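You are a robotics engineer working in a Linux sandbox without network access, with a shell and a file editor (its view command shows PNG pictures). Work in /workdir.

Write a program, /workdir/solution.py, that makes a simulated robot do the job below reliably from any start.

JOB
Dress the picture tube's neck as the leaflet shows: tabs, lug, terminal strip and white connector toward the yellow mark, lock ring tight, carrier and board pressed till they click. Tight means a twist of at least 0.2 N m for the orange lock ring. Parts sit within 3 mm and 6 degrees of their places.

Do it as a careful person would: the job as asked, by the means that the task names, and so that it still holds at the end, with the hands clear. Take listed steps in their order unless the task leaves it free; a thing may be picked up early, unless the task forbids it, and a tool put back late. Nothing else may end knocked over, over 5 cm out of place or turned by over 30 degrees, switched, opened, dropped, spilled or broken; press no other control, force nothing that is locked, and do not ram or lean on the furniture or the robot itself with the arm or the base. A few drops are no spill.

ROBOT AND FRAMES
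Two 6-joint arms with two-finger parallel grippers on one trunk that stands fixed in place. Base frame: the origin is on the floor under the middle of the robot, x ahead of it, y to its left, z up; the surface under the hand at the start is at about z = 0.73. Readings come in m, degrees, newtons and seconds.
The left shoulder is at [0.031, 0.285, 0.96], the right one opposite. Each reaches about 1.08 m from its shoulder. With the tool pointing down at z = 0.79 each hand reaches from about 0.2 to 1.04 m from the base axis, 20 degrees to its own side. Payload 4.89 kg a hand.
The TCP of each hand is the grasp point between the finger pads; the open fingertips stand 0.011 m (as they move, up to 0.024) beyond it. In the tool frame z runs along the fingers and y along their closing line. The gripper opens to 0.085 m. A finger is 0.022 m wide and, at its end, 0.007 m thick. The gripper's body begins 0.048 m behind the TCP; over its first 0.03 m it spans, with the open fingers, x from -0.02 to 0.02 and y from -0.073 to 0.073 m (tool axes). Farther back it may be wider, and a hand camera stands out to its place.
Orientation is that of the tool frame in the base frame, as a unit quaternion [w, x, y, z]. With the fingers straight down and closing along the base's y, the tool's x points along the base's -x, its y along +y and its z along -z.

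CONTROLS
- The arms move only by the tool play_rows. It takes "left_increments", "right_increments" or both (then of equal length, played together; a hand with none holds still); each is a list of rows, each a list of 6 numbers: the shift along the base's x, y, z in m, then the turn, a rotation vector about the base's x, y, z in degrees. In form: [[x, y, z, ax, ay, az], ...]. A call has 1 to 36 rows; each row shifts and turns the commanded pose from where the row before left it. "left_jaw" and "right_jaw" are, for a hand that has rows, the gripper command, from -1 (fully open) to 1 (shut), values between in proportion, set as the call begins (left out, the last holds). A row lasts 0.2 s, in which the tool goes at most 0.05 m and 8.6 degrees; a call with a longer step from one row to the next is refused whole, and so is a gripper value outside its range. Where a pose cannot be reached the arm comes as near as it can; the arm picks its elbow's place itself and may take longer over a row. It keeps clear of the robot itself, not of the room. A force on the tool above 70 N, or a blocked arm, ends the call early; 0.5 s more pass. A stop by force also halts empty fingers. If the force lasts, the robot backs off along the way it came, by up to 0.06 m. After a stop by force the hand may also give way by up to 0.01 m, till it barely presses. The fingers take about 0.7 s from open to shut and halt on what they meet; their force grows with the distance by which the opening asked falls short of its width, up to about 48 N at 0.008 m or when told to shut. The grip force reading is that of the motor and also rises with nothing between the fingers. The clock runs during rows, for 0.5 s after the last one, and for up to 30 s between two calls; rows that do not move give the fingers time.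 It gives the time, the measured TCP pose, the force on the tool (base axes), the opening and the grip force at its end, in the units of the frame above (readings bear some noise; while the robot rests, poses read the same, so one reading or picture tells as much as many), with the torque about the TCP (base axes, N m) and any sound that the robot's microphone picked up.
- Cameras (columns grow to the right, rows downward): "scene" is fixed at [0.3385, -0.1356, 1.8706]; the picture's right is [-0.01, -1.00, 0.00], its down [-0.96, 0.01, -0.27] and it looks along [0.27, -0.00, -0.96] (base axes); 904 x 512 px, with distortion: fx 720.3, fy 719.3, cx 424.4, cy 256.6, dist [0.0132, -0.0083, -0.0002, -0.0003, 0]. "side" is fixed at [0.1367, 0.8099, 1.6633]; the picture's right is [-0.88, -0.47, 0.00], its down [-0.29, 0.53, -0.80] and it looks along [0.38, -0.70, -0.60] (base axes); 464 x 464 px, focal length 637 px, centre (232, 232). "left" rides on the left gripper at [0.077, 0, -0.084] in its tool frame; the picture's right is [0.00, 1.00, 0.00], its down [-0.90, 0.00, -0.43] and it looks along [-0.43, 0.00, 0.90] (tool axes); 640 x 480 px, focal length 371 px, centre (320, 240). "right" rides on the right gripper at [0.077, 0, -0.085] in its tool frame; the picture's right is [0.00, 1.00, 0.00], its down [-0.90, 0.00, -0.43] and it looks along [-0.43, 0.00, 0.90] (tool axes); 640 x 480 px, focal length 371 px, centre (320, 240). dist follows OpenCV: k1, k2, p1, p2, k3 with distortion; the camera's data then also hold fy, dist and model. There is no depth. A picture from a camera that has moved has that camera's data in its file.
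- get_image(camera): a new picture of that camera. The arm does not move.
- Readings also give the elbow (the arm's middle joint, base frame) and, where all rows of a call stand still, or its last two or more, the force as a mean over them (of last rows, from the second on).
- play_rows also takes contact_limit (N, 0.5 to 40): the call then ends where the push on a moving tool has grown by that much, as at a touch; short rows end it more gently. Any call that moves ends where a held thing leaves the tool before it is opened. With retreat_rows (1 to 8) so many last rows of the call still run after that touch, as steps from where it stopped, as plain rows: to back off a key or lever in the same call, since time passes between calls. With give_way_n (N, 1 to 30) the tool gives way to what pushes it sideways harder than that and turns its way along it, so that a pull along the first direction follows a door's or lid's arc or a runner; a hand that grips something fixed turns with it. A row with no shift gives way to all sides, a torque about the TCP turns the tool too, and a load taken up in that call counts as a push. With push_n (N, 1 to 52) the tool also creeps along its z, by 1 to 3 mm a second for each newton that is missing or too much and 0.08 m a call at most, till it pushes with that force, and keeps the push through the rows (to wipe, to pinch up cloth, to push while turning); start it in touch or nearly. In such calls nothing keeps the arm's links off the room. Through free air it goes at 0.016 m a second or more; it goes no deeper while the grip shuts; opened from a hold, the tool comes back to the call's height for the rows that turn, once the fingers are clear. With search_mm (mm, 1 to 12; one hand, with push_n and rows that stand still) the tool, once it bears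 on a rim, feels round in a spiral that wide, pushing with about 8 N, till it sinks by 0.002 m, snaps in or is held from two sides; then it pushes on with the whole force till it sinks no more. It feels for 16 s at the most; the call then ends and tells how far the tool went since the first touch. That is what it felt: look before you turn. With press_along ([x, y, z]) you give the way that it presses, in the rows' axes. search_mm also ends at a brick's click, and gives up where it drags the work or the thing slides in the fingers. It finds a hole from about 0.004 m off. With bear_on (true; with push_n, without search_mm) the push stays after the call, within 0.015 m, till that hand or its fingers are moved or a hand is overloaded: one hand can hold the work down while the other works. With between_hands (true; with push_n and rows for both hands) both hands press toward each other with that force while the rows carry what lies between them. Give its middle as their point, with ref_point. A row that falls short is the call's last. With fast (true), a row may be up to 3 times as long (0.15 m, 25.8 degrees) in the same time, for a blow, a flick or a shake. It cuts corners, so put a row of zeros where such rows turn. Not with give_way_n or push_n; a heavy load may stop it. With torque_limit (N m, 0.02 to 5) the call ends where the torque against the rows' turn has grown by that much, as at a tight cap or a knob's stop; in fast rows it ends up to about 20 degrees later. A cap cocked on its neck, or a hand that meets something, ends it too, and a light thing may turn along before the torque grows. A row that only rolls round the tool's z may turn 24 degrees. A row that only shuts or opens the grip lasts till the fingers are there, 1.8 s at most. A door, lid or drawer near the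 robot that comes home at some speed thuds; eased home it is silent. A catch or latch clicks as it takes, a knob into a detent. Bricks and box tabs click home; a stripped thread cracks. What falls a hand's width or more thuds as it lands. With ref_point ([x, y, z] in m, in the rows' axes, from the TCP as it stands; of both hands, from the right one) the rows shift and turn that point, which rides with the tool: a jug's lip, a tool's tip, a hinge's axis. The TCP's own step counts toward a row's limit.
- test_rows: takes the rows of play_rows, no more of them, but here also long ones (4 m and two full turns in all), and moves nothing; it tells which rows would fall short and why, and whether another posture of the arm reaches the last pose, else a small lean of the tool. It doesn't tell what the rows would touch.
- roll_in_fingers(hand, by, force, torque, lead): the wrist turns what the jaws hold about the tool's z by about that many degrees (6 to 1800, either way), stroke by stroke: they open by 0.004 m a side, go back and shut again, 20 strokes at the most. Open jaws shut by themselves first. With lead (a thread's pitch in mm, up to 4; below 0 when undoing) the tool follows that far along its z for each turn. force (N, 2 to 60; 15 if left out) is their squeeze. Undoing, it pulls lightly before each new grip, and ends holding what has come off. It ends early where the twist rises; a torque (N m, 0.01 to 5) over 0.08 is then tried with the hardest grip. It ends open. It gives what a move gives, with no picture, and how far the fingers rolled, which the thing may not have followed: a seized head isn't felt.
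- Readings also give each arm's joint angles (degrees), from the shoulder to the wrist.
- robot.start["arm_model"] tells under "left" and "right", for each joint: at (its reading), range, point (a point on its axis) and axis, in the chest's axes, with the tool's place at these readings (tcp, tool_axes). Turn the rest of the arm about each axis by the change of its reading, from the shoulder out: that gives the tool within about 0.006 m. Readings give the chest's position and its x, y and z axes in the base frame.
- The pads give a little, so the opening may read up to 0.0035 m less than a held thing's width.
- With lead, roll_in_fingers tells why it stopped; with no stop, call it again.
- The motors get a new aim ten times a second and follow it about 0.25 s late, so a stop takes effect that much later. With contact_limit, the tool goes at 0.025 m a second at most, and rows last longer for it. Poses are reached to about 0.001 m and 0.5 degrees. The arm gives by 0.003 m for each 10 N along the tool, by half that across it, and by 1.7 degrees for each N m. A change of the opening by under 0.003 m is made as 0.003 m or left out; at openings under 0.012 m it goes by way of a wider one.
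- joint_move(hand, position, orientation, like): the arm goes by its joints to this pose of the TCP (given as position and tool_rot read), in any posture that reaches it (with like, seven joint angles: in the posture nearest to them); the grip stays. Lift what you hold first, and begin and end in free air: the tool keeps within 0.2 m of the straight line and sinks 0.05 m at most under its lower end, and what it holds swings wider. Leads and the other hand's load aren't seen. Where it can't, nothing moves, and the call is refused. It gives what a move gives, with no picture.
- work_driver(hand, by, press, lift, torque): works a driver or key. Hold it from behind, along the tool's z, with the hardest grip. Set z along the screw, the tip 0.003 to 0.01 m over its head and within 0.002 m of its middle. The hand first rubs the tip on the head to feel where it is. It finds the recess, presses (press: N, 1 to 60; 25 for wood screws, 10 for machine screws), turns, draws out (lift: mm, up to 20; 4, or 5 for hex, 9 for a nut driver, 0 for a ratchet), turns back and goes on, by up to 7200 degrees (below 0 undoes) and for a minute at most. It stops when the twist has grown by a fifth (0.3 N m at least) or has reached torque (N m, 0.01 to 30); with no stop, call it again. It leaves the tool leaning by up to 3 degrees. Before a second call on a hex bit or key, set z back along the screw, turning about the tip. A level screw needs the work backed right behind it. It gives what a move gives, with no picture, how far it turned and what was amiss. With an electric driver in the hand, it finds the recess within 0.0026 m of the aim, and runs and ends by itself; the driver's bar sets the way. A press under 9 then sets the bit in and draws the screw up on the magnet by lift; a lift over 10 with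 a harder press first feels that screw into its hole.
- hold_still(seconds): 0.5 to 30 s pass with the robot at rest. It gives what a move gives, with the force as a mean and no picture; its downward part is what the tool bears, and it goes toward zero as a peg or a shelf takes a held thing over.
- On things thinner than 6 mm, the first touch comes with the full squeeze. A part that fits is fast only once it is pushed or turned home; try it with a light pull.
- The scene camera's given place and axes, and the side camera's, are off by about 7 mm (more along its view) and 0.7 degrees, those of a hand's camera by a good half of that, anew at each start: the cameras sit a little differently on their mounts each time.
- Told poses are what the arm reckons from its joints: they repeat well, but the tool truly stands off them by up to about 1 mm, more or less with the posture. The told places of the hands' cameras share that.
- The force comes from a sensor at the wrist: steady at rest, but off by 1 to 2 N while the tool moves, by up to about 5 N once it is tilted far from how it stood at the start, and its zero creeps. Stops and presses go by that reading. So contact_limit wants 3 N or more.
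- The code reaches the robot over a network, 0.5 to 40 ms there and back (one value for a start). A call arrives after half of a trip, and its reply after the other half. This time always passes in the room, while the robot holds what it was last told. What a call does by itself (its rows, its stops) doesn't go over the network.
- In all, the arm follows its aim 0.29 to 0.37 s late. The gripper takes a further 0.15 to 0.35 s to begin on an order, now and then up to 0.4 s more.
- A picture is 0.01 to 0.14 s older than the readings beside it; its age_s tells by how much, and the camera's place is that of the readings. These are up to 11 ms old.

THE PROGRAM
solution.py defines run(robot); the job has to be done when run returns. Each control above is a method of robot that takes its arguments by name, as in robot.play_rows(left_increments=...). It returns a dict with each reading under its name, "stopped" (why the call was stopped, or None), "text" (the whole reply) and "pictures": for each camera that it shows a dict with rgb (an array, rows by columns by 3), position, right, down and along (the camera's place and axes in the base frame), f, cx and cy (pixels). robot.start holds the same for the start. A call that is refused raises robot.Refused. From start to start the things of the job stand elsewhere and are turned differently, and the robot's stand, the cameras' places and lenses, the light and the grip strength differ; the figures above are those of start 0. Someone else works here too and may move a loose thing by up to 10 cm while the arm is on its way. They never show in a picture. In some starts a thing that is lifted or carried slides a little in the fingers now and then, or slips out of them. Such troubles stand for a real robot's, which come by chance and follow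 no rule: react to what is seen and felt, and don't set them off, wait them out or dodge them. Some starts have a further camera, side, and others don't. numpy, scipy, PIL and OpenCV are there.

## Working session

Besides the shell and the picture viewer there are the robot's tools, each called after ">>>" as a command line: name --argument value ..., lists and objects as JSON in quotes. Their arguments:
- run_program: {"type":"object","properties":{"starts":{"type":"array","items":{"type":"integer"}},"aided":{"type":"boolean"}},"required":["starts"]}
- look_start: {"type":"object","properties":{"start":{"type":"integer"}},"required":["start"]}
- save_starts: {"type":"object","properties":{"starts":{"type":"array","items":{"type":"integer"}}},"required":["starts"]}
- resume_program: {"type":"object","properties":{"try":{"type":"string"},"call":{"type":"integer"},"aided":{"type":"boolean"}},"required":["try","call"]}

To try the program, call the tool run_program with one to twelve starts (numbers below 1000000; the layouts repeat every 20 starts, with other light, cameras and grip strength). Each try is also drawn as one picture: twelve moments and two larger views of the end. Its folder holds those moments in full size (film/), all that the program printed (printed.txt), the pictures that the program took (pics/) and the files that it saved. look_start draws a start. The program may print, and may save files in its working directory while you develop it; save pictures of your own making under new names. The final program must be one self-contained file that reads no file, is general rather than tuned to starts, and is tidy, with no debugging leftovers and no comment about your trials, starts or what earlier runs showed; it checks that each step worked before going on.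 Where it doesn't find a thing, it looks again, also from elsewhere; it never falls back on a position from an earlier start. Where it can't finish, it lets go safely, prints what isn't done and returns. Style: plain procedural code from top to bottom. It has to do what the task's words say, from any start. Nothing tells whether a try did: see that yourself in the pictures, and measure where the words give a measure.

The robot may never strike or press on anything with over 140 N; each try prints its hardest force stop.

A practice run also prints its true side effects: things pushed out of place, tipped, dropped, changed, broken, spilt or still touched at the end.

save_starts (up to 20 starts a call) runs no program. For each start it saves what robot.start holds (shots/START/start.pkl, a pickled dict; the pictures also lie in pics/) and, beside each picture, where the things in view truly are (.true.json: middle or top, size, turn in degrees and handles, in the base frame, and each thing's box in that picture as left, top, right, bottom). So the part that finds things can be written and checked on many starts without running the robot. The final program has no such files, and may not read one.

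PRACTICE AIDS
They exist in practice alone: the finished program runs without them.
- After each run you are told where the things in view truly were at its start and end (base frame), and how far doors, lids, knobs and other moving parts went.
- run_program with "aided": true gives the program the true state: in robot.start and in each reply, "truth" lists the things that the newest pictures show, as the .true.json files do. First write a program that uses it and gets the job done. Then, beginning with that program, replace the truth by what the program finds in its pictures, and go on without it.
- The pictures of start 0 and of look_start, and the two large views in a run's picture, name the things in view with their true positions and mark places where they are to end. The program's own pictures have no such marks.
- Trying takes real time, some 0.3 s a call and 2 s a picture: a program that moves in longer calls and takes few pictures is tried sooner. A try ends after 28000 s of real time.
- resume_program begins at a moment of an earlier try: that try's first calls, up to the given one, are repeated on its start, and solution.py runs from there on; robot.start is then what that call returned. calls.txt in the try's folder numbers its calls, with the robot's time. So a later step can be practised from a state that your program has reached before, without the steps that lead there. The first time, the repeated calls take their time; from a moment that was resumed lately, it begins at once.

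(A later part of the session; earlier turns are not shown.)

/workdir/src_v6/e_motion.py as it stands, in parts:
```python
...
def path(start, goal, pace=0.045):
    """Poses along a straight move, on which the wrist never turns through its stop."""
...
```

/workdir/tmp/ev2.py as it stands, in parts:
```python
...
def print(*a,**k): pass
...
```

View /tmp/m_5610.png

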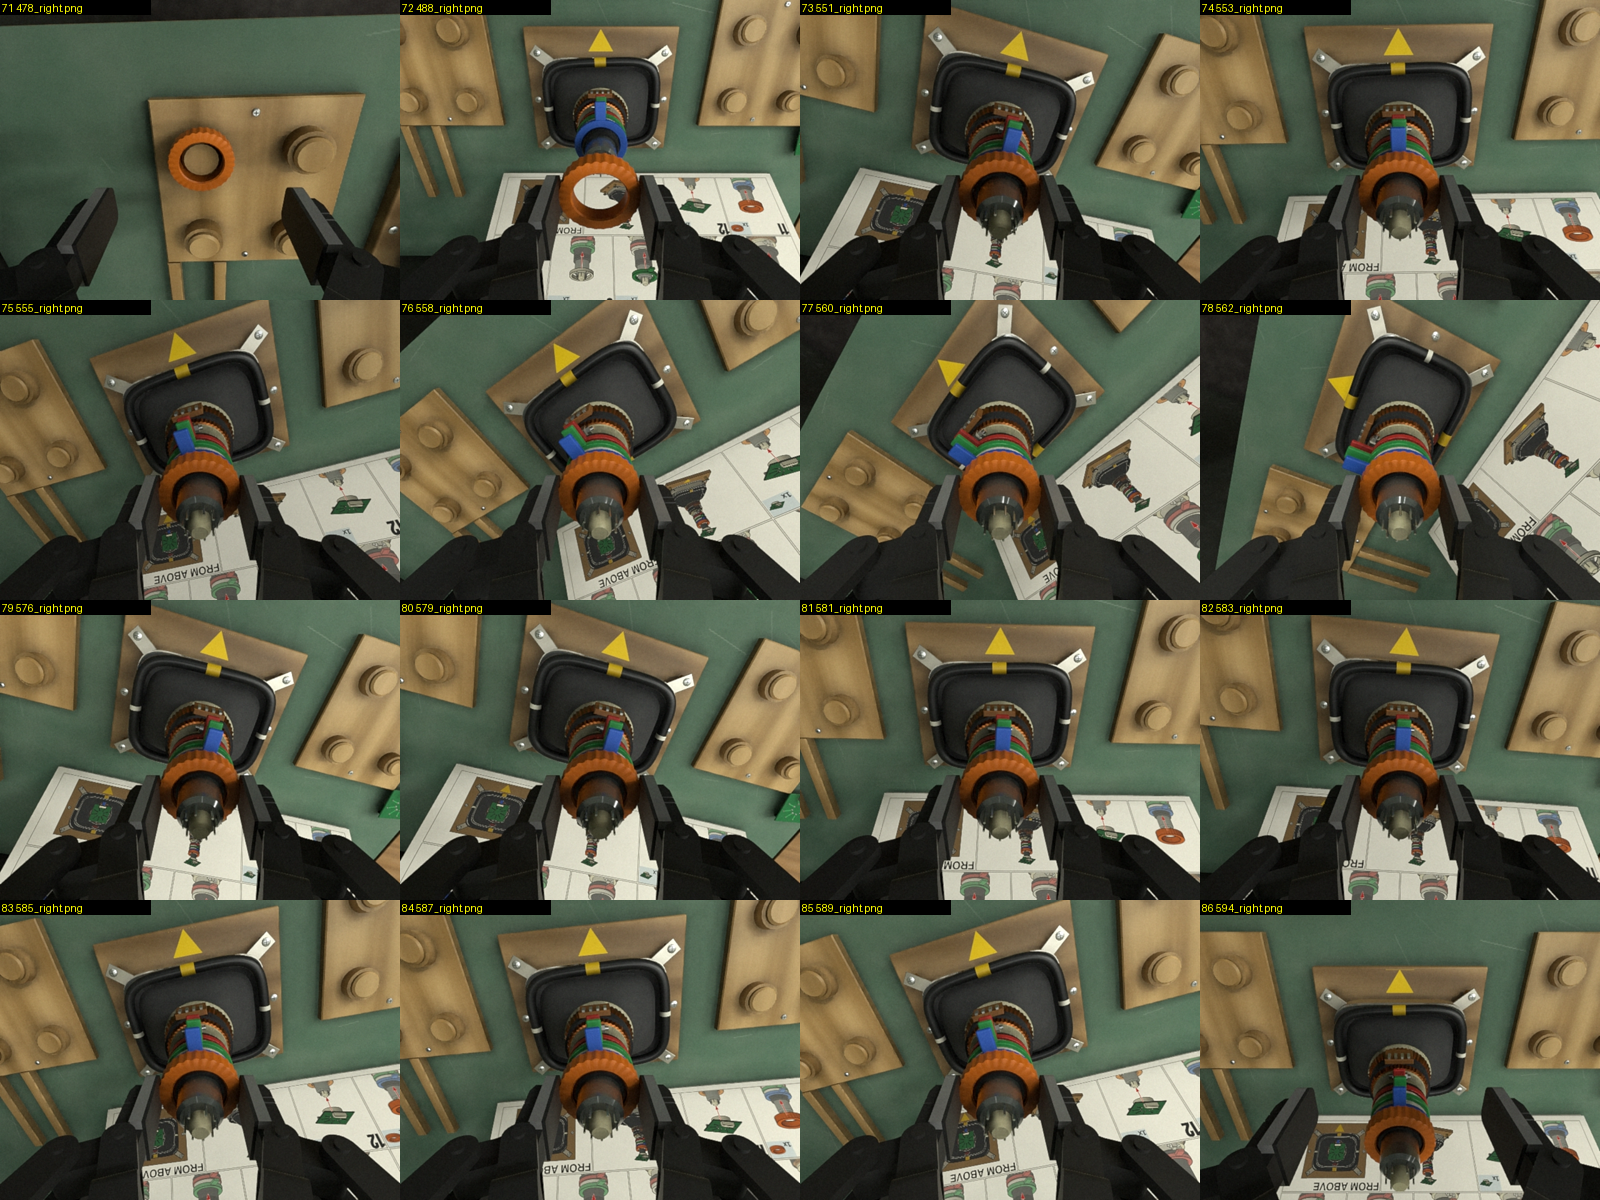

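View /tmp/m_6711.png

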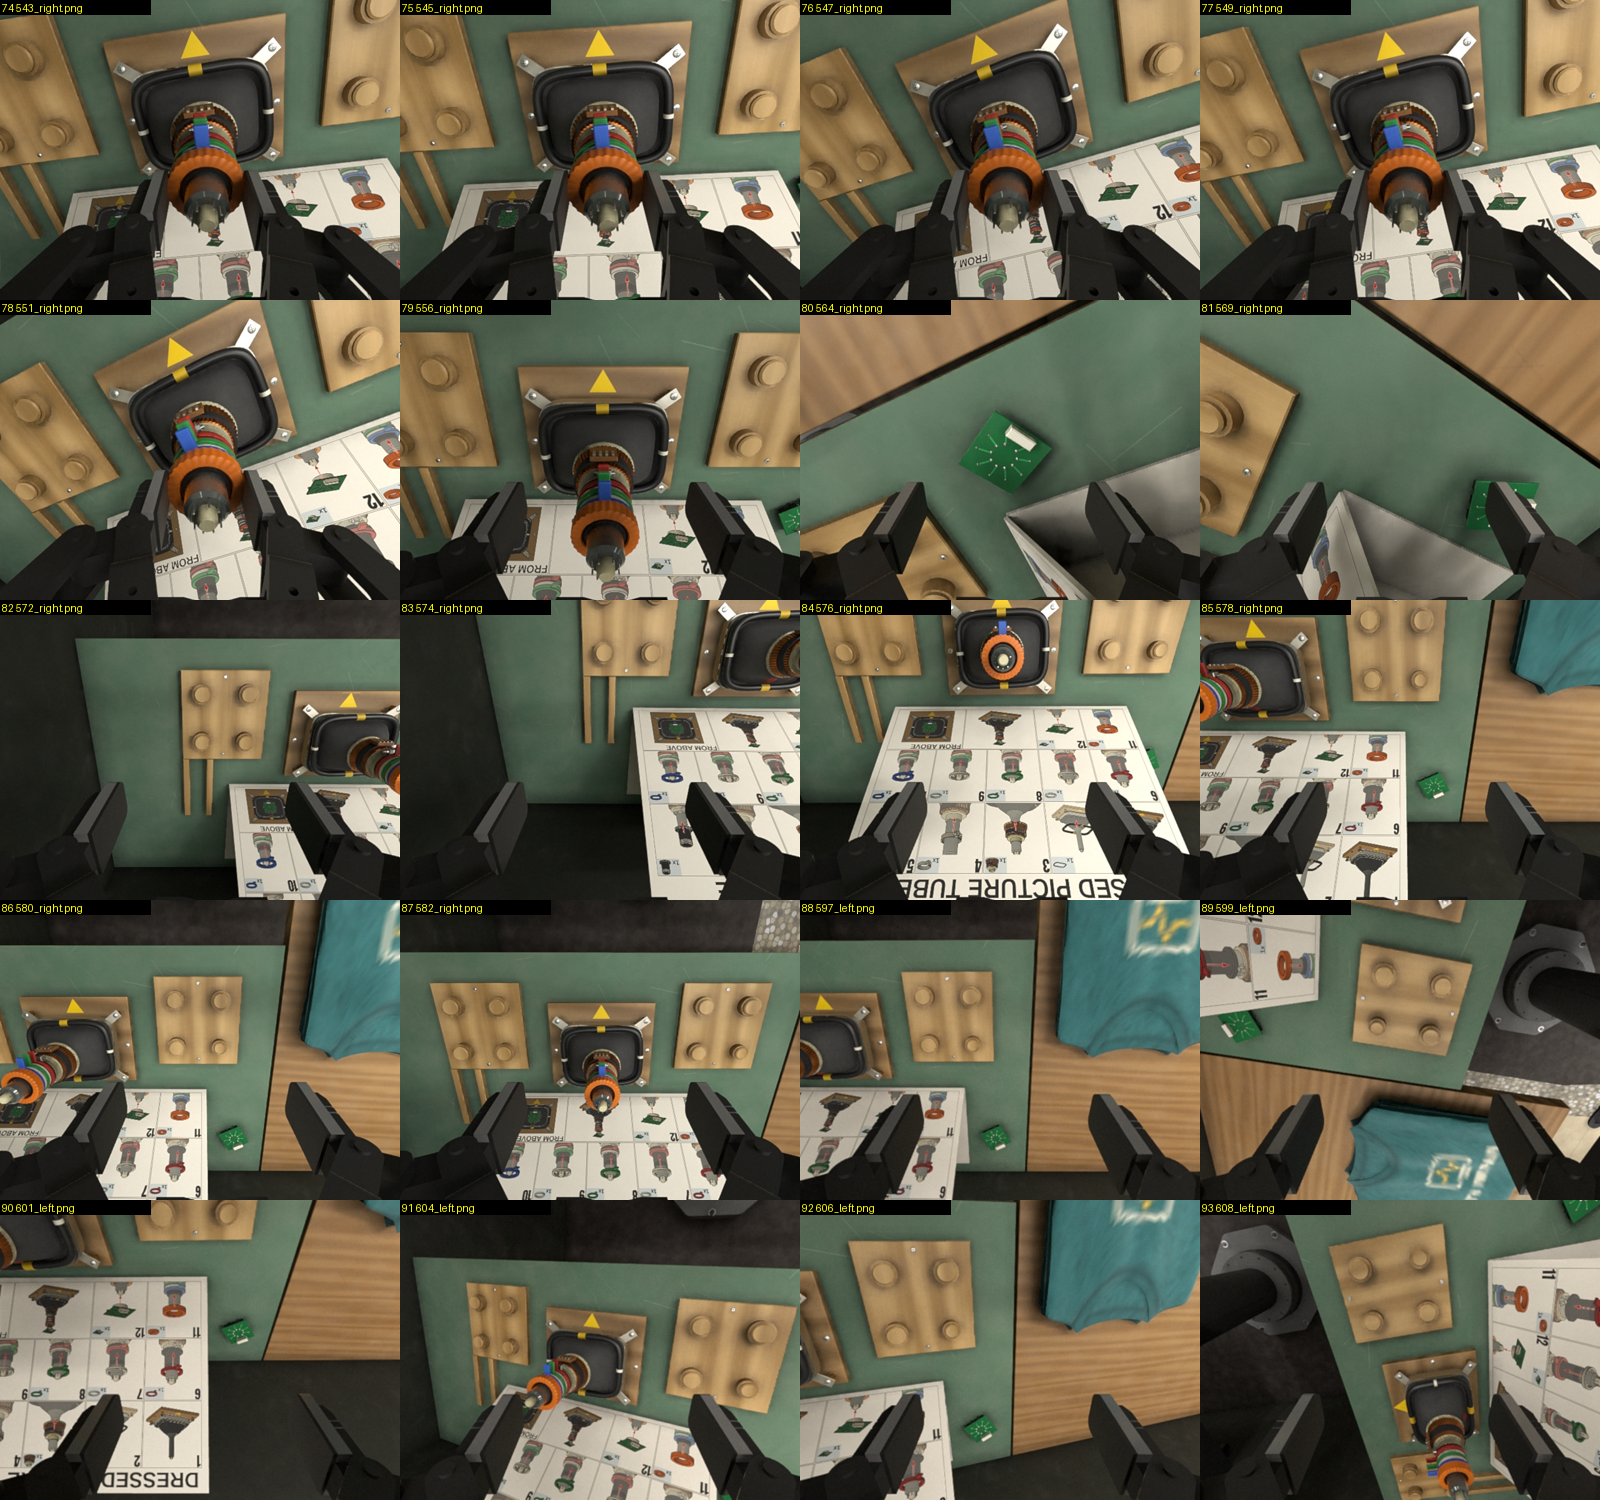

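View /tmp/m_12217.png

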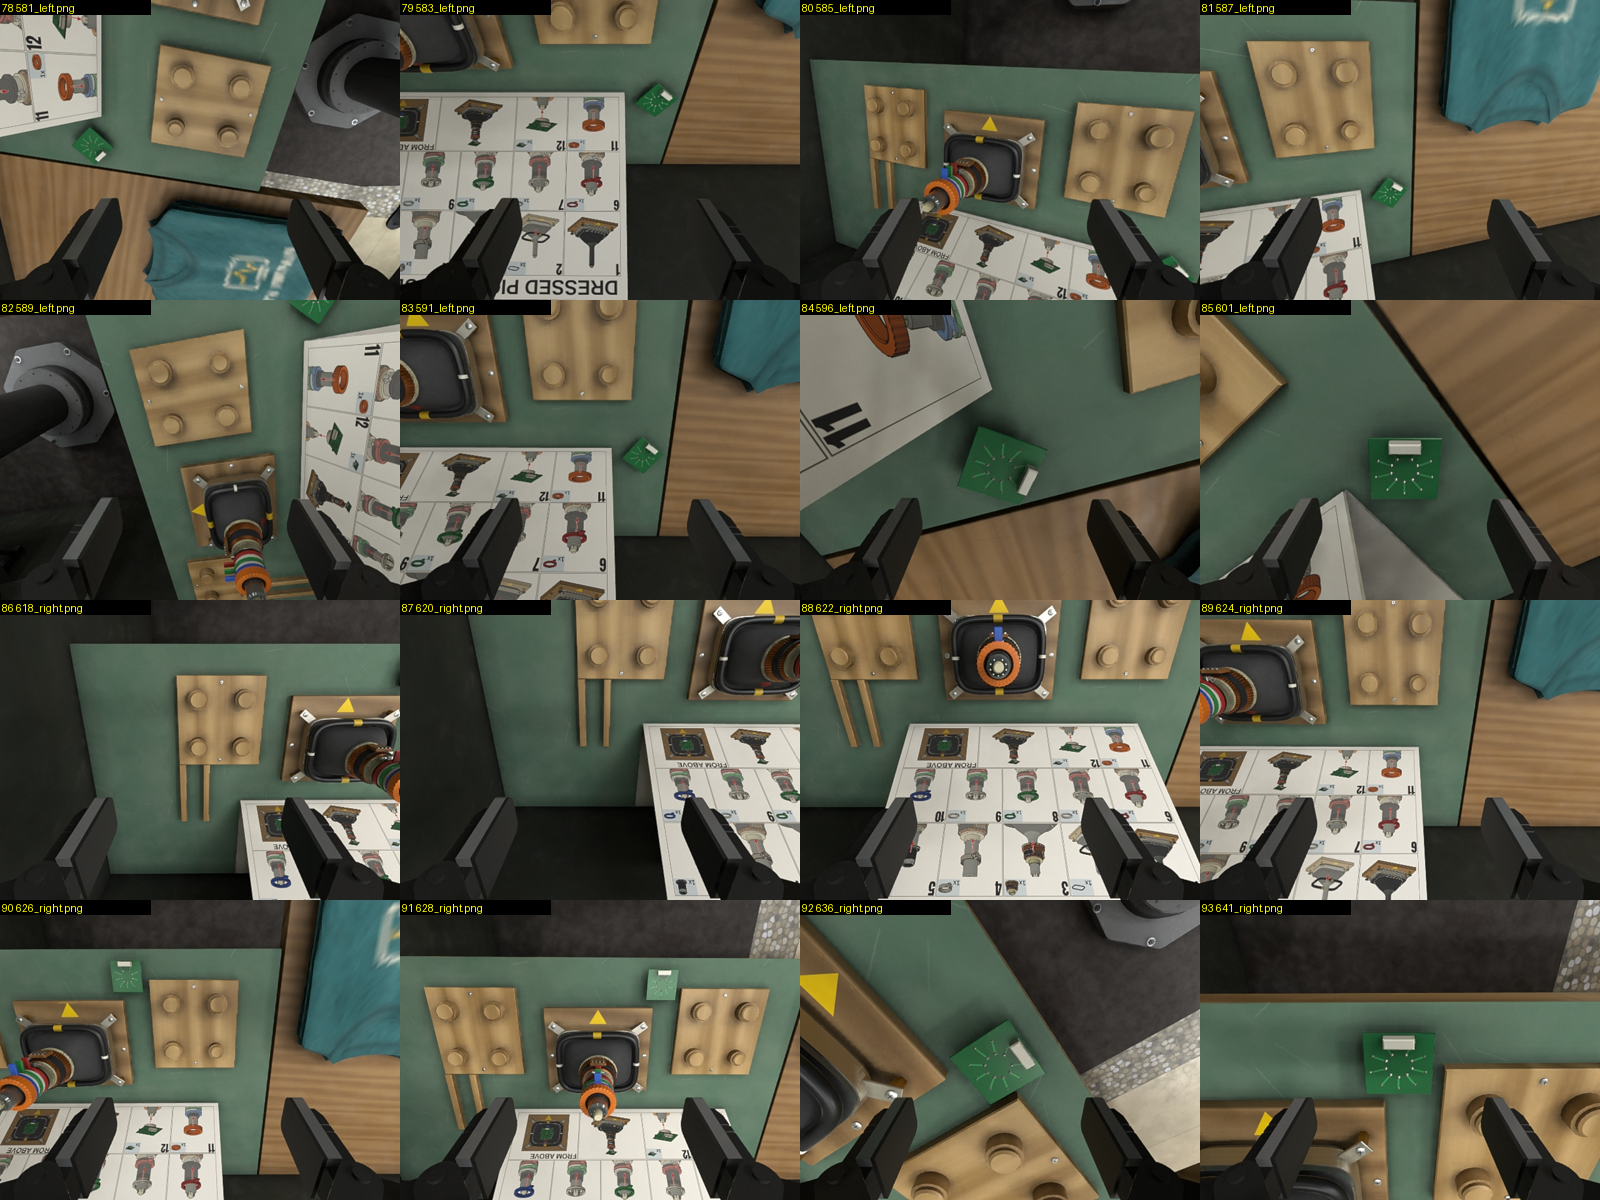

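```bash
cd /workdir && sed -n 598,622p runs/073_start12217/calls.txt | cut -c1-260; echo ...; sed -n 560,574p runs/072_start6711/calls.txt | cut -c1-260; echo ...; sed -n 560,595p runs/072_start5610/calls.txt | cut -c1-260; grep -n "^def " solution.py | sed -n 1,140p | tr '\n' ';'
```

```text
598 815.1 s play_rows
599 816.6 s play_rows
600 819.1 s play_rows
601 821.0 s play_rows
602 821.0 s get_image
603 823.0 s play_rows
604 824.6 s play_rows
605 826.0 s play_rows
606 827.1 s play_rows
607 828.1 s play_rows
608 829.2 s play_rows
609 830.3 s play_rows
610 831.4 s play_rows
611 832.5 s play_rows
612 833.5 s play_rows
613 834.6 s play_rows
614 835.7 s play_rows
615 838.0 s play_rows
616 839.2 s play_rows
617 842.5 s play_rows
618 843.6 s play_rows
619 846.7 s play_rows
620 847.9 s play_rows
621 849.2 s play_rows
622 850.5 s play_rows
...
560 821.9 s play_rows
561 821.9 s get_image
562 822.5 s test_rows
563 822.5 s test_rows
564 826.4 s play_rows
565 827.5 s play_rows
566 827.5 s get_image
567 827.6 s test_rows
568 828.7 s play_rows
569 830.6 s play_rows
570 831.7 s play_rows
571 831.7 s get_image
572 831.9 s test_rows
573 833.2 s play_rows
574 834.9 s play_rows
...
560 829.1 s play_rows
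561 830.4 s play_rows
562 831.7 s play_rows
563 833.0 s play_rows
564 834.4 s play_rows
565 835.7 s play_rows
566 837.0 s play_rows
567 838.3 s play_rows
568 840.4 s play_rows
569 842.8 s play_rows
570 844.3 s play_rows
571 847.0 s play_rows
572 849.3 s play_rows
573 849.4 s get_image
574 851.4 s play_rows
575 852.7 s play_rows
576 854.0 s play_rows
577 855.3 s play_rows
578 856.6 s play_rows
579 858.4 s play_rows
580 859.9 s play_rows
581 861.0 s play_rows
582 862.1 s play_rows
583 863.2 s play_rows
584 864.3 s play_rows
585 865.4 s play_rows
586 866.6 s play_rows
587 867.7 s play_rows
588 868.8 s play_rows
589 871.1 s play_rows
590 871.2 s get_image
591 873.0 s play_rows
592 874.3 s play_rows
593 875.4 s play_rows
594 877.9 s play_rows
29:def frame(position=(0, 0, 0), turn=(0, 0, 0)):;37:def upright(position, yaw):;41:def tool(position, yaw=0.0, tilt=0.0, roll=0.0):;46:def shifted(pose, shift):;50:def turned(pose, turn, pivot):;54:def apply(pose, points):;58:def wrap(angle, period=360.0):;62:def yaw_of(pose):;66:def tool_yaw(pose):;70:def lean_of(pose):;74:def best(fits):;79:def unit(vectors):;106:def block(colour, half_x, half_y, low, high, x=0.0, y=0.0, corner=0.3, wall=np.inf):;113:def ring(colour, radius, wall, low, high):;117:def magnet(colour):;179:def project(picture, points):;184:def on_level(picture, pixels, height):;192:def likeness(picture, colour):;211:def outline(solid, inset, spacing):;224:def inside(solid, points):;230:def crossed(solid, starts, eye, toward_eye):;238:def visible_edges(shape, eye, others=()):;264:def layers(picture, shape):;273:def sight(shape, pose, pictures, others=()):;279:def varied(pose, changes):;289:def match(shape, pose, changes, views, reach, weights=(1.0, 0.5)):;318:def refine(shape, pose, pictures, spread, others=(), reach=2 *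 MM):;338:def best_turn(shape, pose, pictures, turns, others=()):;354:def belief(shape, pose, pictures, others=()):;363:def overhang(opening):;369:def finger_balls(opening):;382:def hand_balls(opening):;392:def reading(job, name):;396:def tcp(job):;401:def play(job, rows, opening=None, **limits):;415:def path(start, goal, pace=0.045):;427:def rows_along(poses):;433:def move(job, goal, pace=0.045, opening=None, **limits):;437:def glide(job, shift, pace=0.01, **limits):;443:def twist(job, angle, pace, pitch=0.0, **limits):;450:def set_jaws(job, opening):;454:def align(job, goal):;468:def develop(job, shot):;486:def shoot(job):;494:def look(job):;498:def colour_gain(shots):;510:def calibrate(job, shots):;543:def from_above(picture, image, height):;549:def off_leaflet(job, picture):;559:def showing(pictures, point):;569:def find_tube(pictures):;584:def find_bench(pictures):;595:def on_bench(job, places, margin=0.0):;599:def find_leaflet(job, pictures):;614:def find_woodwork(job, pictures):;625:def hints(job, name, picture):;647:def body_of(shape):;652:def fit_part(name, pose, pictures, depth):;666:def find_parts(job, name, pictures):;685:def distinct(found):;694:def surface(shape, pose):;706:def loose(job):;710:def map_obstacles(job, wanted=None):;721:def clearance(job, poses, balls):;732:def reachable(job, poses):;737:def raised(pose, height):;741:def swept_balls(job, opening):;748:def travel(job, goal, opening=None, load=None):;765:def vantage(job, point, yaws, opening):;778:def column(pose):;784:def coil_grips(part):;797:def overturned_grips(part):;807:def grips(part, leaning):;832:def is_keyed(part):;836:def seats(job, part, grip):;844:def plan_grip(job, part, to_seat):;872:def park(job):;880:def use_hand(job, hand):;886:def tour(job, centre, stations):;896:def overview(job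, again):;908:def look_for_bench(job):;923:def survey(job):;953:def vacant(job, pose):;959:def righted(name):;963:def find_loose(job, pictures):;979:def inspect(job, part, yaw=0.0):;1002:def tube_views(job):;1006:def on_neck(job, pose):;1010:def neck_in(job, pose):;1015:def fit_on_neck(job, shape, guesses, pictures, span):;1025:def fit_askew(job, name, pictures):;1037:def find_on_tube(job, part):;1049:def search(job, part):;1068:def holding(job, part):;1072:def underside(job, part):;1076:def close_on(job, part, goal, opening):;1089:def withdraw(job, opening, rise=0.05):;1094:def take(job, part, to_seat):;1118:def take_on_neck(job, part):;1137:def free_place(job, part):;1155:def set_down(job, part):;1166:def easiest(job, poses):;1172:def turn_over(job, part):;1198:def fetch(job, part):;1222:def nudge(job, edge, outward, excess):;1239:def centre_coil(job, part):;1263:def lay_coil(job, part):;1281:def compare(job, part, pose, span, depth=3):;1290:def note_slide(job, part):;1297:def correct_turn(job, part, span):;1314:def thread_on(job, part, bottom):;1341:def put_on(job, part):;1365:def let_go(job, part):;1370:def latched(job):;1375:def press(job, most):;1389:def press_on_top(job, part, most):;1409:def tab_turns(job):;1424:def over_tabs(job, height):;1428:def tabs_true(job, tolerance):;1437:def comb_tabs(job):;1450:def regrip_lock(job, part, yaw):;1461:def screw(job, part, angle, **limits):;1472:def trim_tabs(job, aim):;1483:def tighten(job, part):;1518:def dress(job, part):;1542:def put_aside(job, part):;1561:def mount(job, part):;1579:def run(robot):;
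```

```bash
cd /workdir && sed -n 1049,1066p solution.py; sed -n 1137,1165p solution.py; sed -n 1198,1221p solution.py; sed -n 1483,1593p solution.py; sed -n 622,660p runs/073_start12217/calls.txt; grep -v -E "^[0-9]+ [0-9.]+ s [a-z_]+$" runs/07[2-4]_*/calls.txt | head -30
```

```text
def search(job, part):
    """Looks for a part over the whole bench, on the tube, and at doubtful spots from close by."""
    use_hand(job, 'right')
    wanted = righted(part['name'])
    for again in (False, True):
        doubtful = find_loose(job, [develop(job, shot) for shot in overview(job, again)])
        if part['pose'] is not None or (not again and find_on_tube(job, part)):
            return True
        for name, pose in [each for each in doubtful if righted(each[0]) == wanted][:3]:
            part.update(name=name, pose=pose)
            map_obstacles(job, part)
            if inspect(job, part):
                return True
        part.update(name=wanted, pose=None)
    return False


# ---------------------------------------------------------------- picking up
def free_place(job, part):
    """A pose on the bare bench near the tube at which the working hand can set its part down."""
    grip = np.linalg.inv(part['hold'])
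    size = np.linalg.norm(surface(SHAPES[part['name']], np.eye(4))[:, :2], axis=1).max()
    places = PLAN[::5, ::5].reshape(-1, 2)
    places = places[on_bench(job, places, size)]
    room = np.min([tree.query(np.c_[places, np.full(len(places), TABLE + 0.01)])[0] for tree, _ in job['obstacles']], 0)
    ideal = job['tube'][:2, 3] + [-0.12, 0.1]
    for place in sorted(places[room > size + 0.004], key=lambda place: np.linalg.norm(place - ideal))[:40]:
        for turn in sorted(range(-150, 181, 30), key=abs):
            pose = upright((*place, TABLE + min(RESTS[part['name']])), yaw_of(job['tube']) + turn)
            goal = pose @ grip
            if (YAWS[0] < tool_yaw(goal) < YAWS[1] and clearance(job, column(goal), hand_balls(0.064)) > 0.003
                    and reachable(job, [goal])):
                return pose
    return part['pose']


def set_down(job, part):
    """Lowers the held part onto a free place and lets go of it."""
    travel(job, shifted(free_place(job, part), 0.015 * UP) @ np.linalg.inv(part['hold']), load=part)
    part['pose'] = None
    if holding(job, part):
        glide(job, (TABLE - 0.003 - underside(job, part)) * UP, 0.003, contact_limit=4)
        part['pose'] = tcp(job) @ part['hold']
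    withdraw(job, part['width'] + 0.012)
    part['hold'] = None


def fetch(job, part):
    """Takes a part into the right hand. One that this hand can't take straight to its seat is only brought
    to a better place, by the left hand if need be. Tells whether the right hand holds the part."""
    if on_neck(job, part['pose']) and part['name'] in RIMS:
        return take_on_neck(job, part)
    if part['name'] not in OVERTURNED and plan_grip(job, part, True) is not None:
        return take(job, part, True)
    if plan_grip(job, part, False) is None and part['pose'][1, 3] > job['tube'][1, 3]:
        use_hand(job, 'left')
        if 'left' not in job['cameras']:
            calibrate(job, tour(job, job['tube'][:2, 3], [
                (-0.06, 0.3, 1.04, 0, -5), (-0.03, 0.2, 1.0, 100), (0, 0.22, 1.0, 0, 25),
                (-0.07, 0.12, 1.02, 0, -10, -20), (-0.04, 0.26, 1.0, 0, 0, 15), (-0.03, 0.2, 1.0, -100),
                (0.04, 0.24, 1.0, 0)]))
    if take(job, part, False):
        if part['name'] in OVERTURNED:
            turn_over(job, part)
        set_down(job, part)
    use_hand(job, 'right')
    return False


# ---------------------------------------------------------------- the coil

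def tighten(job, part):
    """Runs the lock ring down its thread and tightens it. Only short, brisk strokes build up the twist, as
    the carrier yields to a slow one. Tells whether the ring is tight with the tabs toward the mark."""
    part['threaded'] = True
    for _ in range(12):
        if not latched(job) and regrip_lock(job, part, 0):      # a carrier that is out of its catch only spins along
            press(job, 55)
        if not latched(job) or part['screwed'] > 2500:
            break
        stopped = screw(job, part, YAWS[0] - YAWS[1], torque_limit=0.08)
        if stopped == 'missed':
            break
        if not stopped:
            continue
        if part['screwed'] < 700:       # it binds before it can be down, so it sits askew
            screw(job, part, min(part['screwed'] + 60, YAWS[1] - YAWS[0]))
            continue
        regrip_lock(job, part, wrap(yaw_of(job['tube']) + 195))
        for _ in range(6):
            trim_tabs(job, 2.0)
            if 'torque' in str(twist(job, -16, 16, torque_limit=TIGHT)):
                trim_tabs(job, 0.0)
                let_go(job, part)
                if latched(job) and tabs_true(job, 4.5):
                    return True
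                screw(job, part, 120)
                let_go(job, part)
                comb_tabs(job)
                break
    let_go(job, part)
    return False


# ---------------------------------------------------------------- the job

def dress(job, part):
    """Seats the held part on the neck, makes it fast, lets go and checks it. Tells whether all is as it should be."""
    name = part['name']
    if not put_on(job, part):
        return False
    if name == 'lock':
        return tighten(job, part)
    if not latched(job):
        press(job, 55 if name == 'carrier' else 20)
    if not latched(job):
        press_on_top(job, part, 58)
    set_jaws(job, WIDE)
    turn, _, score = compare(job, part, part['goal'], 12)
    let_go(job, part)
    part['pose'] = part['goal'] @ upright((0, 0, 0), turn) if score > FOUND / 2 else None
    if not latched(job) or score < FOUND / 2 or abs(turn) > 4.5:
        return False
    for _ in range(2):      # a ring may have dragged the ones beneath it round
        if name not in ('spacer', 'green', 'blue') or tabs_true(job, 2.5):
            break
        comb_tabs(job)
    return latched(job)


def put_aside(job, part):
    """Empties the hand after a failed step. A part that sticks on the neck is left there, as lifting it might
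    pull others off. Like a part that has slipped out of the fingers, it then has to be looked for."""
    if part['hold'] is None:
        return
    depth = job['tube'][2, 3] + RIMS.get(part['name'], 0) - underside(job, part)
    over_tube = on_neck(job, tcp(job) @ part['hold'])
    if not holding(job, part):
        part.update(pose=None, hold=None)
    elif over_tube and part['name'] in FLAT_RINGS and (depth > -0.01 or not latched(job)):
        press_on_top(job, part, 20 if latched(job) else 58)     # a wedged ring comes free when its high side is pressed
        part['pose'] = None
    elif over_tube and depth > 0.004:
        let_go(job, part)
        part['pose'] = None
    else:
        set_down(job, part)


def mount(job, part):
    """Fetches a part and seats it. Whenever a step fails, it starts over from wherever the part is then."""
    for _ in range(8):
        if part['pose'] is None and not search(job, part):
            return False
        map_obstacles(job, part)
        if part['name'] != 'coil':
            seated = fetch(job, part) and dress(job, part)
        elif on_neck(job, part['pose']) and plan_grip(job, part, True) is None:
            seated = centre_coil(job, part)
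        else:
            seated = fetch(job, part) and lay_coil(job, part) and centre_coil(job, part)
        if seated or part['threaded']:      # lifting a threaded lock ring would pull the carrier off
            return seated
        put_aside(job, part)
    return False


def run(robot):
    parts = [dict(name=name, seat=seat, pose=None, hold=None, missed=[], threaded=False, screwed=0.0)
             for name, seat in STEPS]
    job = dict(robot=robot, reply=robot.start, hand='right', cameras={}, bench=None, parts=parts, done=0, clicks=0)
    try:
        if survey(job):
            while job['done'] < len(STEPS) and mount(job, job['parts'][job['done']]):
                job['done'] += 1
    except robot.Refused as refusal:
        print('A move was refused:', refusal)
        put_aside(job, job['parts'][job['done']])
    if job['bench'] is not None:
        park(job)
    undone = [name for name, _ in STEPS[job['done']:]]
    print('Not fitted as the leaflet shows: ' + ', '.join(undone) if undone else 'Done.')
622 850.5 s play_rows
623 851.8 s play_rows
624 853.0 s play_rows
625 854.3 s play_rows
626 855.6 s play_rows
627 856.9 s play_rows
628 859.1 s play_rows
629 860.2 s play_rows
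630 861.3 s play_rows
631 862.4 s play_rows
632 863.4 s play_rows
633 864.5 s play_rows
634 865.6 s play_rows
635 866.7 s play_rows
636 867.7 s play_rows
637 868.8 s play_rows
638 869.9 s play_rows
639 871.0 s play_rows
640 872.0 s play_rows
641 873.3 s play_rows
642 874.4 s play_rows
643 875.5 s play_rows
644 877.1 s play_rows
645 878.2 s play_rows
646 881.5 s play_rows
647 883.2 s play_rows
648 883.2 s get_image
649 885.0 s play_rows
650 886.0 s play_rows
651 887.1 s play_rows
652 889.6 s play_rows
```

```bash
cd /workdir && for d in runs/07[2-4]_*; do echo -n "$(basename $d): "; ls $d/pics/*.png | xargs -n1 basename | sed 's/.png//; s/_right/r/; s/_left/L/' | tail -26 | tr '\n' ' '; echo; done; for d in runs/07[2-4]_*; do md5sum < $d/solution.py; cat $d/printed.txt; done | sort | uniq -c
```

```text
072_start1001: 398r 404r 411r 416r 427r 428r 437r 440r 445r 452r 457r 476r 534r 536r 538r 540r 542r 544r 546r 548r 550r 556r 563r 568r 584r 627r 
072_start2303: 390r 395r 414r 420r 426r 433r 438r 451r 452r 464r 467r 472r 480r 483r 501r 562r 564r 566r 568r 570r 572r 578r 585r 590r 599r 638r 
072_start3405: 412r 427r 432r 439r 445r 461r 462r 464r 469r 472r 477r 484r 487r 506r 565r 567r 569r 571r 573r 575r 577r 582r 589r 594r 608r 643r 
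072_start4507: 414r 430r 439r 445r 452r 457r 472r 473r 479r 482r 487r 494r 499r 515r 580r 582r 584r 586r 588r 590r 592r 597r 605r 610r 619r 665r 
072_start5610: 451r 452r 457r 460r 465r 472r 478r 488r 551r 553r 555r 558r 560r 562r 576r 579r 581r 583r 585r 587r 589r 594r 601r 606r 624r 641r 
072_start6711: 545r 547r 549r 551r 556r 564r 569r 572r 574r 576r 578r 580r 582r 597L 599L 601L 604L 606L 608L 610L 615L 620L 650r 655r 669r 710r 
072_start7813: 377r 382r 401r 416r 421r 428r 433r 449r 450r 462r 465r 471r 478r 483r 493r 562r 564r 566r 568r 571r 573r 578r 589r 594r 613r 657r 
072_start8914: 432r 446r 454r 459r 467r 472r 491r 492r 496r 499r 504r 511r 514r 533r 594r 596r 598r 600r 602r 604r 606r 611r 618r 623r 633r 685r 
073_start10015: 350r 356r 362r 369r 374r 388r 389r 401r 405r 410r 417r 422r 434r 498r 500r 502r 504r 506r 508r 514r 661r 666r 751r 756r 768r 806r 
073_start11116: 466r 469r 474r 482r 487r 505r 552r 554r 556r 558r 560r 562r 567r 625L 627L 630L 632L 634L 636L 638L 644L 649L 673r 678r 687r 734r 
073_start12217: 517r 519r 521r 523r 525r 527r 532r 578L 581L 583L 585L 587L 589L 591L 596L 601L 618r 620r 622r 624r 626r 628r 636r 641r 652r 699r 
073_start13318: 388r 396r 401r 412r 422r 427r 434r 439r 450r 451r 463r 467r 472r 479r 484r 497r 557r 559r 561r 564r 566r 571r 578r 583r 601r 613r 
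073_start14419: 365r 380r 385r 410r 417r 422r 433r 434r 446r 449r 454r 462r 466r 485r 537r 539r 542r 544r 546r 548r 550r 555r 562r 567r 580r 627r 
073_start15500: 390r 405r 410r 417r 422r 441r 442r 455r 457r 460r 465r 472r 475r 486r 549r 551r 553r 555r 557r 559r 561r 566r 573r 578r 596r 642r 
074_start16602: 394r 401r 406r 425r 432r 438r 445r 450r 463r 464r 476r 479r 484r 492r 497r 514r 585r 587r 589r 591r 594r 599r 606r 611r 628r 666r 
074_start17704: 440r 447r 452r 459r 464r 476r 477r 479r 483r 486r 491r 498r 504r 515r 567r 570r 572r 574r 576r 578r 580r 585r 592r 597r 607r 621r 
074_start18806: 329r 334r 353r 368r 373r 381r 386r 405r 406r 411r 414r 419r 427r 432r 447r 502r 504r 506r 508r 510r 513r 518r 525r 530r 542r 589r 
074_start19908: 385r 397r 405r 411r 418r 423r 442r 443r 447r 450r 455r 462r 467r 485r 524r 526r 528r 530r 532r 534r 536r 541r 550r 555r 574r 591r 
074_start21009: 400r 415r 420r 427r 432r 445r 446r 458r 461r 467r 474r 479r 489r 543r 545r 547r 549r 551r 553r 555r 557r 563r 572r 577r 596r 645r 
074_start22112: 456r 461r 469r 474r 490r 542r 544r 546r 548r 550r 552r 554r 560r 586L 588L 590L 592L 594L 596L 598L 604L 609L 640r 645r 654r 700r 
     20 987accfbb5d68787d9bb6adab7321203  -
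     20 Done.
```

```bash
cd /workdir && for s in 073_start12217 073_start11116 074_start22112 072_start6711; do echo == $s; grep get_image runs/$s/calls.txt | tail -16 | awk '{printf "%s@%s ",$1,$2}'; echo; done; sed -n 979,1000p solution.py; sed -n 1066,1117p solution.py; sed -n 748,777p solution.py; sed -n 872,885p solution.py
```

```text
== 073_start12217
537@742.0 539@743.9 541@747.8 543@751.3 548@756.1 553@762.8 569@787.3 571@788.8 573@790.9 575@792.8 577@794.1 579@796.0 587@802.5 592@807.0 602@821.0 648@883.2 
== 073_start11116
514@743.1 516@744.1 521@750.8 579@760.0 581@763.6 583@767.7 585@769.8 587@771.7 589@775.6 591@779.1 597@782.8 602@787.2 625@822.1 630@826.5 639@840.0 684@900.0 
== 074_start22112
503@762.0 505@763.0 510@769.9 536@779.2 538@782.9 540@787.1 542@789.2 544@791.1 546@795.1 548@798.6 554@802.3 559@807.1 588@853.6 593@858.2 602@871.3 647@932.9 
== 072_start6711
530@786.6 532@787.9 534@789.8 549@802.6 551@806.3 553@810.5 555@812.6 557@814.5 559@818.4 561@821.9 566@827.5 571@831.7 600@876.6 605@881.1 619@901.5 658@955.1 
def inspect(job, part, yaw=0.0):
    """Measures a part's pose from two sides at close range. Tells whether it still lies there."""
    shape = SHAPES[part['name']]
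    height = 0.15 if part['name'] == 'coil' else 0.05 + max(solid['high'] for solid in shape)
    pictures = []
    for yaws in (sorted(yaw + np.array([-110, 110, -80, 80, -55, 55]), key=abs), yaw + np.array([0, -20, 20, -40, 40])):
        pose = vantage(job, part['pose'][:3, 3] + height * UP, yaws, WIDE)
        if pose is not None and travel(job, pose, WIDE):
            pictures.append(look(job))
    if not pictures:
        return False
    depth, tilt = 2 * MM * (len(pictures) > 1), LEANS[part['name']] / 2
    pose = refine(shape, part['pose'], pictures, [2 * MM, 2 * MM, depth, tilt, tilt, 2], reach=4 * MM)[0]
    if not tilt:
        pose = best_turn(shape, pose, pictures, range(0, 360, 90 if part['name'] == 'board' else 12))
    part['pose'] = refine(shape, pose, pictures, [0.2 * MM, 0.2 * MM, 0, 0, 0, 1], reach=0.5 * MM)[0]
    there = belief(shape, part['pose'], pictures) > FOUND and belief(shape, part['pose'], pictures[-1:]) > FOUND / 2
    to_rest = min(TABLE + np.array(RESTS[part['name']]) - part['pose'][2, 3], key=abs)
    if not tilt and abs(to_rest) < 3 * MM:      # what it rests on tells its height as well as the pictures do
        part['pose'] = shifted(part['pose'], to_rest / 2 * UP)
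    return there

# ---------------------------------------------------------------- picking up

def holding(job, part):
    return abs(reading(job, 'gripper_width') - part['width']) < 0.005


def underside(job, part):
    return (tcp(job) @ part['hold'])[2, 3]


def close_on(job, part, goal, opening):
    """Lowers the open hand onto a part, grips it and notes how it sits in the hand. Tells whether it holds it."""
    set_jaws(job, opening)
    align(job, goal)
    glide(job, (goal - tcp(job))[:3, 3] * UP, contact_limit=6)
    if tcp(job)[2, 3] - goal[2, 3] > 2.5 * MM:
        return False
    hold = np.linalg.inv(tcp(job)) @ part['pose']
    part['hold'] = hold if part['name'] == 'coil' else shifted(hold, (0, -hold[1, 3], 0))
    set_jaws(job, 0)
    return holding(job, part)


def withdraw(job, opening, rise=0.05):
    set_jaws(job, opening)
    glide(job, rise * UP, 0.02)


def take(job, part, to_seat):
    """Measures a part on the bench, grips it and lifts it a little. Tells whether it holds it."""
    plan = plan_grip(job, part, to_seat)
    if not inspect(job, part, 0.0 if plan is None else tool_yaw(part['pose'] @ plan['grip'])):
        part['pose'] = None
        return False
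    plan = plan_grip(job, part, to_seat)
    if plan is None:
        return False
    goal = part['pose'] @ plan['grip']
    above = shifted(goal, 0.03 * UP)
    if clearance(job, path(tcp(job), above, 0.01), swept_balls(job, plan['opening'])) > 0.004:
        arrived = not move(job, above, 0.02, plan['opening'])
    else:
        arrived = travel(job, above, plan['opening'])
    part.update(goal=plan['seat'], width=plan['width'])
    if arrived and close_on(job, part, goal, plan['opening']) and not glide(job, 0.025 * UP) and holding(job, part):
        return True
    withdraw(job, plan['opening'])
    part['missed'].append(tool_yaw(goal))
    part['pose'] = None
    return False


def travel(job, goal, opening=None, load=None):
    """Goes up, across and down, no higher than it takes to stay clear. Tells whether it arrived."""
    start, balls = tcp(job), swept_balls(job, opening)
    if load is not None:
        points = surface(SHAPES[load['name']], load['hold'])[::5]
        balls = np.r_[balls, np.c_[points, np.full(len(points), 0.008)]]
    lowest = TABLE + 0.07 + np.max(balls[:, 2] + balls[:, 3])
    for height in np.arange(lowest, 1.1, 0.02):
        if clearance(job, path(raised(start, height), raised(goal, height), 0.012), balls) > 0.007:
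            break
    if height > start[2, 3] and move(job, raised(start, height), 0.025):
        return False
    if move(job, raised(goal, height), opening=opening):
        return False
    return height <= goal[2, 3] or not move(job, goal, 0.025)


def vantage(job, point, yaws, opening):
    """The lowest clear pose of the hand over a point, at one of the yaws; None if there is none."""
    place = np.array([point[0], max(point[1], job['bench'][0, 1] + FOREARM + 0.009), point[2]])
    for rise in np.arange(0, 0.26, 0.02):
        for back in (0, 0.03, 0.06):
            for yaw in yaws:
                pose = tool(place + [-back, 0, rise], yaw)
                if (YAWS[0] <= yaw <= YAWS[1] and clearance(job, column(pose), hand_balls(opening)) > 0.008
                        and reachable(job, [pose])):
                    return pose
    return None


def park(job):
    """Moves the working hand well away from the bench's things."""
    front, right = job['bench'][0]
    rest = (front - 0.1, job['bench'][1, 1] + 0.25) if job['hand'] == 'left' else (front, right + FOREARM + 0.03)
    move(job, raised(tcp(job), 1.0))
    move(job, tool((*rest, 1.12)), opening=WIDE)


def use_hand(job, hand):
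    if job['hand'] != hand:
        park(job)
        job['hand'] = hand
```

```bash
cd /workdir && python3 - <<'EOF'
import glob,os
for s in ('073_start12217','073_start11116','074_start22112','072_start6711'):
    L=[l.split() for l in open(f'runs/{s}/calls.txt') if l.strip()]
    ps=[p for p in sorted(glob.glob(f'runs/{s}/pics/*.png')) if not os.path.basename(p).startswith('000_')]
    gi=[i for i,l in enumerate(L) if l[3]=='get_image']
    k=max(i for i,p in enumerate(ps) if 'left' in p)
    print(s,len(ps),len(gi))
    print('  ',' '.join(f"{L[i][0]}:{L[i][3][0]}{float(L[i][1])-float(L[i-1][1]):.1f}" for i in range(gi[k],gi[k+1]+1)))
EOF
```

```text
073_start12217 96 96
   553:g0.0 554:t0.2 555:p1.8 556:p1.6 557:p2.2 558:p2.2 559:p1.5 560:t0.1 561:p1.3 562:p2.4 563:p2.4 564:p1.5 565:p1.5 566:p3.3 567:p1.0 568:p1.5 569:g0.0
073_start11116 91 91
   602:g0.0 603:t0.2 604:p1.1 605:p3.3 606:p1.2 607:p1.7 608:p2.1 609:p2.0 610:p1.5 611:t0.0 612:p1.3 613:p4.5 614:p1.4 615:p1.7 616:p2.1 617:p1.4 618:p1.9 619:p3.3 620:t0.0 621:t0.0 622:t0.0 623:p3.1 624:p1.1 625:g0.0
074_start22112 92 92
   559:g0.0 560:t0.2 561:p1.7 562:p1.7 563:p1.3 564:p1.3 565:p1.3 566:p1.3 567:p1.3 568:p1.3 569:p1.3 570:p1.3 571:p2.1 572:p2.3 573:p1.5 574:t0.0 575:p2.4 576:p6.3 577:p2.3 578:p2.0 579:p2.3 580:p1.5 581:p1.9 582:p3.5 583:t0.1 584:t0.0 585:t0.1 586:p3.1 587:p1.1 588:g0.0
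072_start6711 101 101
   571:g0.0 572:t0.2 573:p1.3 574:p1.7 575:p1.5 576:p1.7 577:p1.3 578:p1.3 579:p1.3 580:p1.3 581:p1.3 582:p1.3 583:p2.1 584:p2.1 585:p1.5 586:t0.0 587:p2.6 588:p4.7 589:p2.3 590:p2.0 591:p2.1 592:p1.5 593:p1.9 594:p3.5 595:t0.1 596:t0.0 597:t0.0 598:p3.2 599:p1.0 600:g0.1
```

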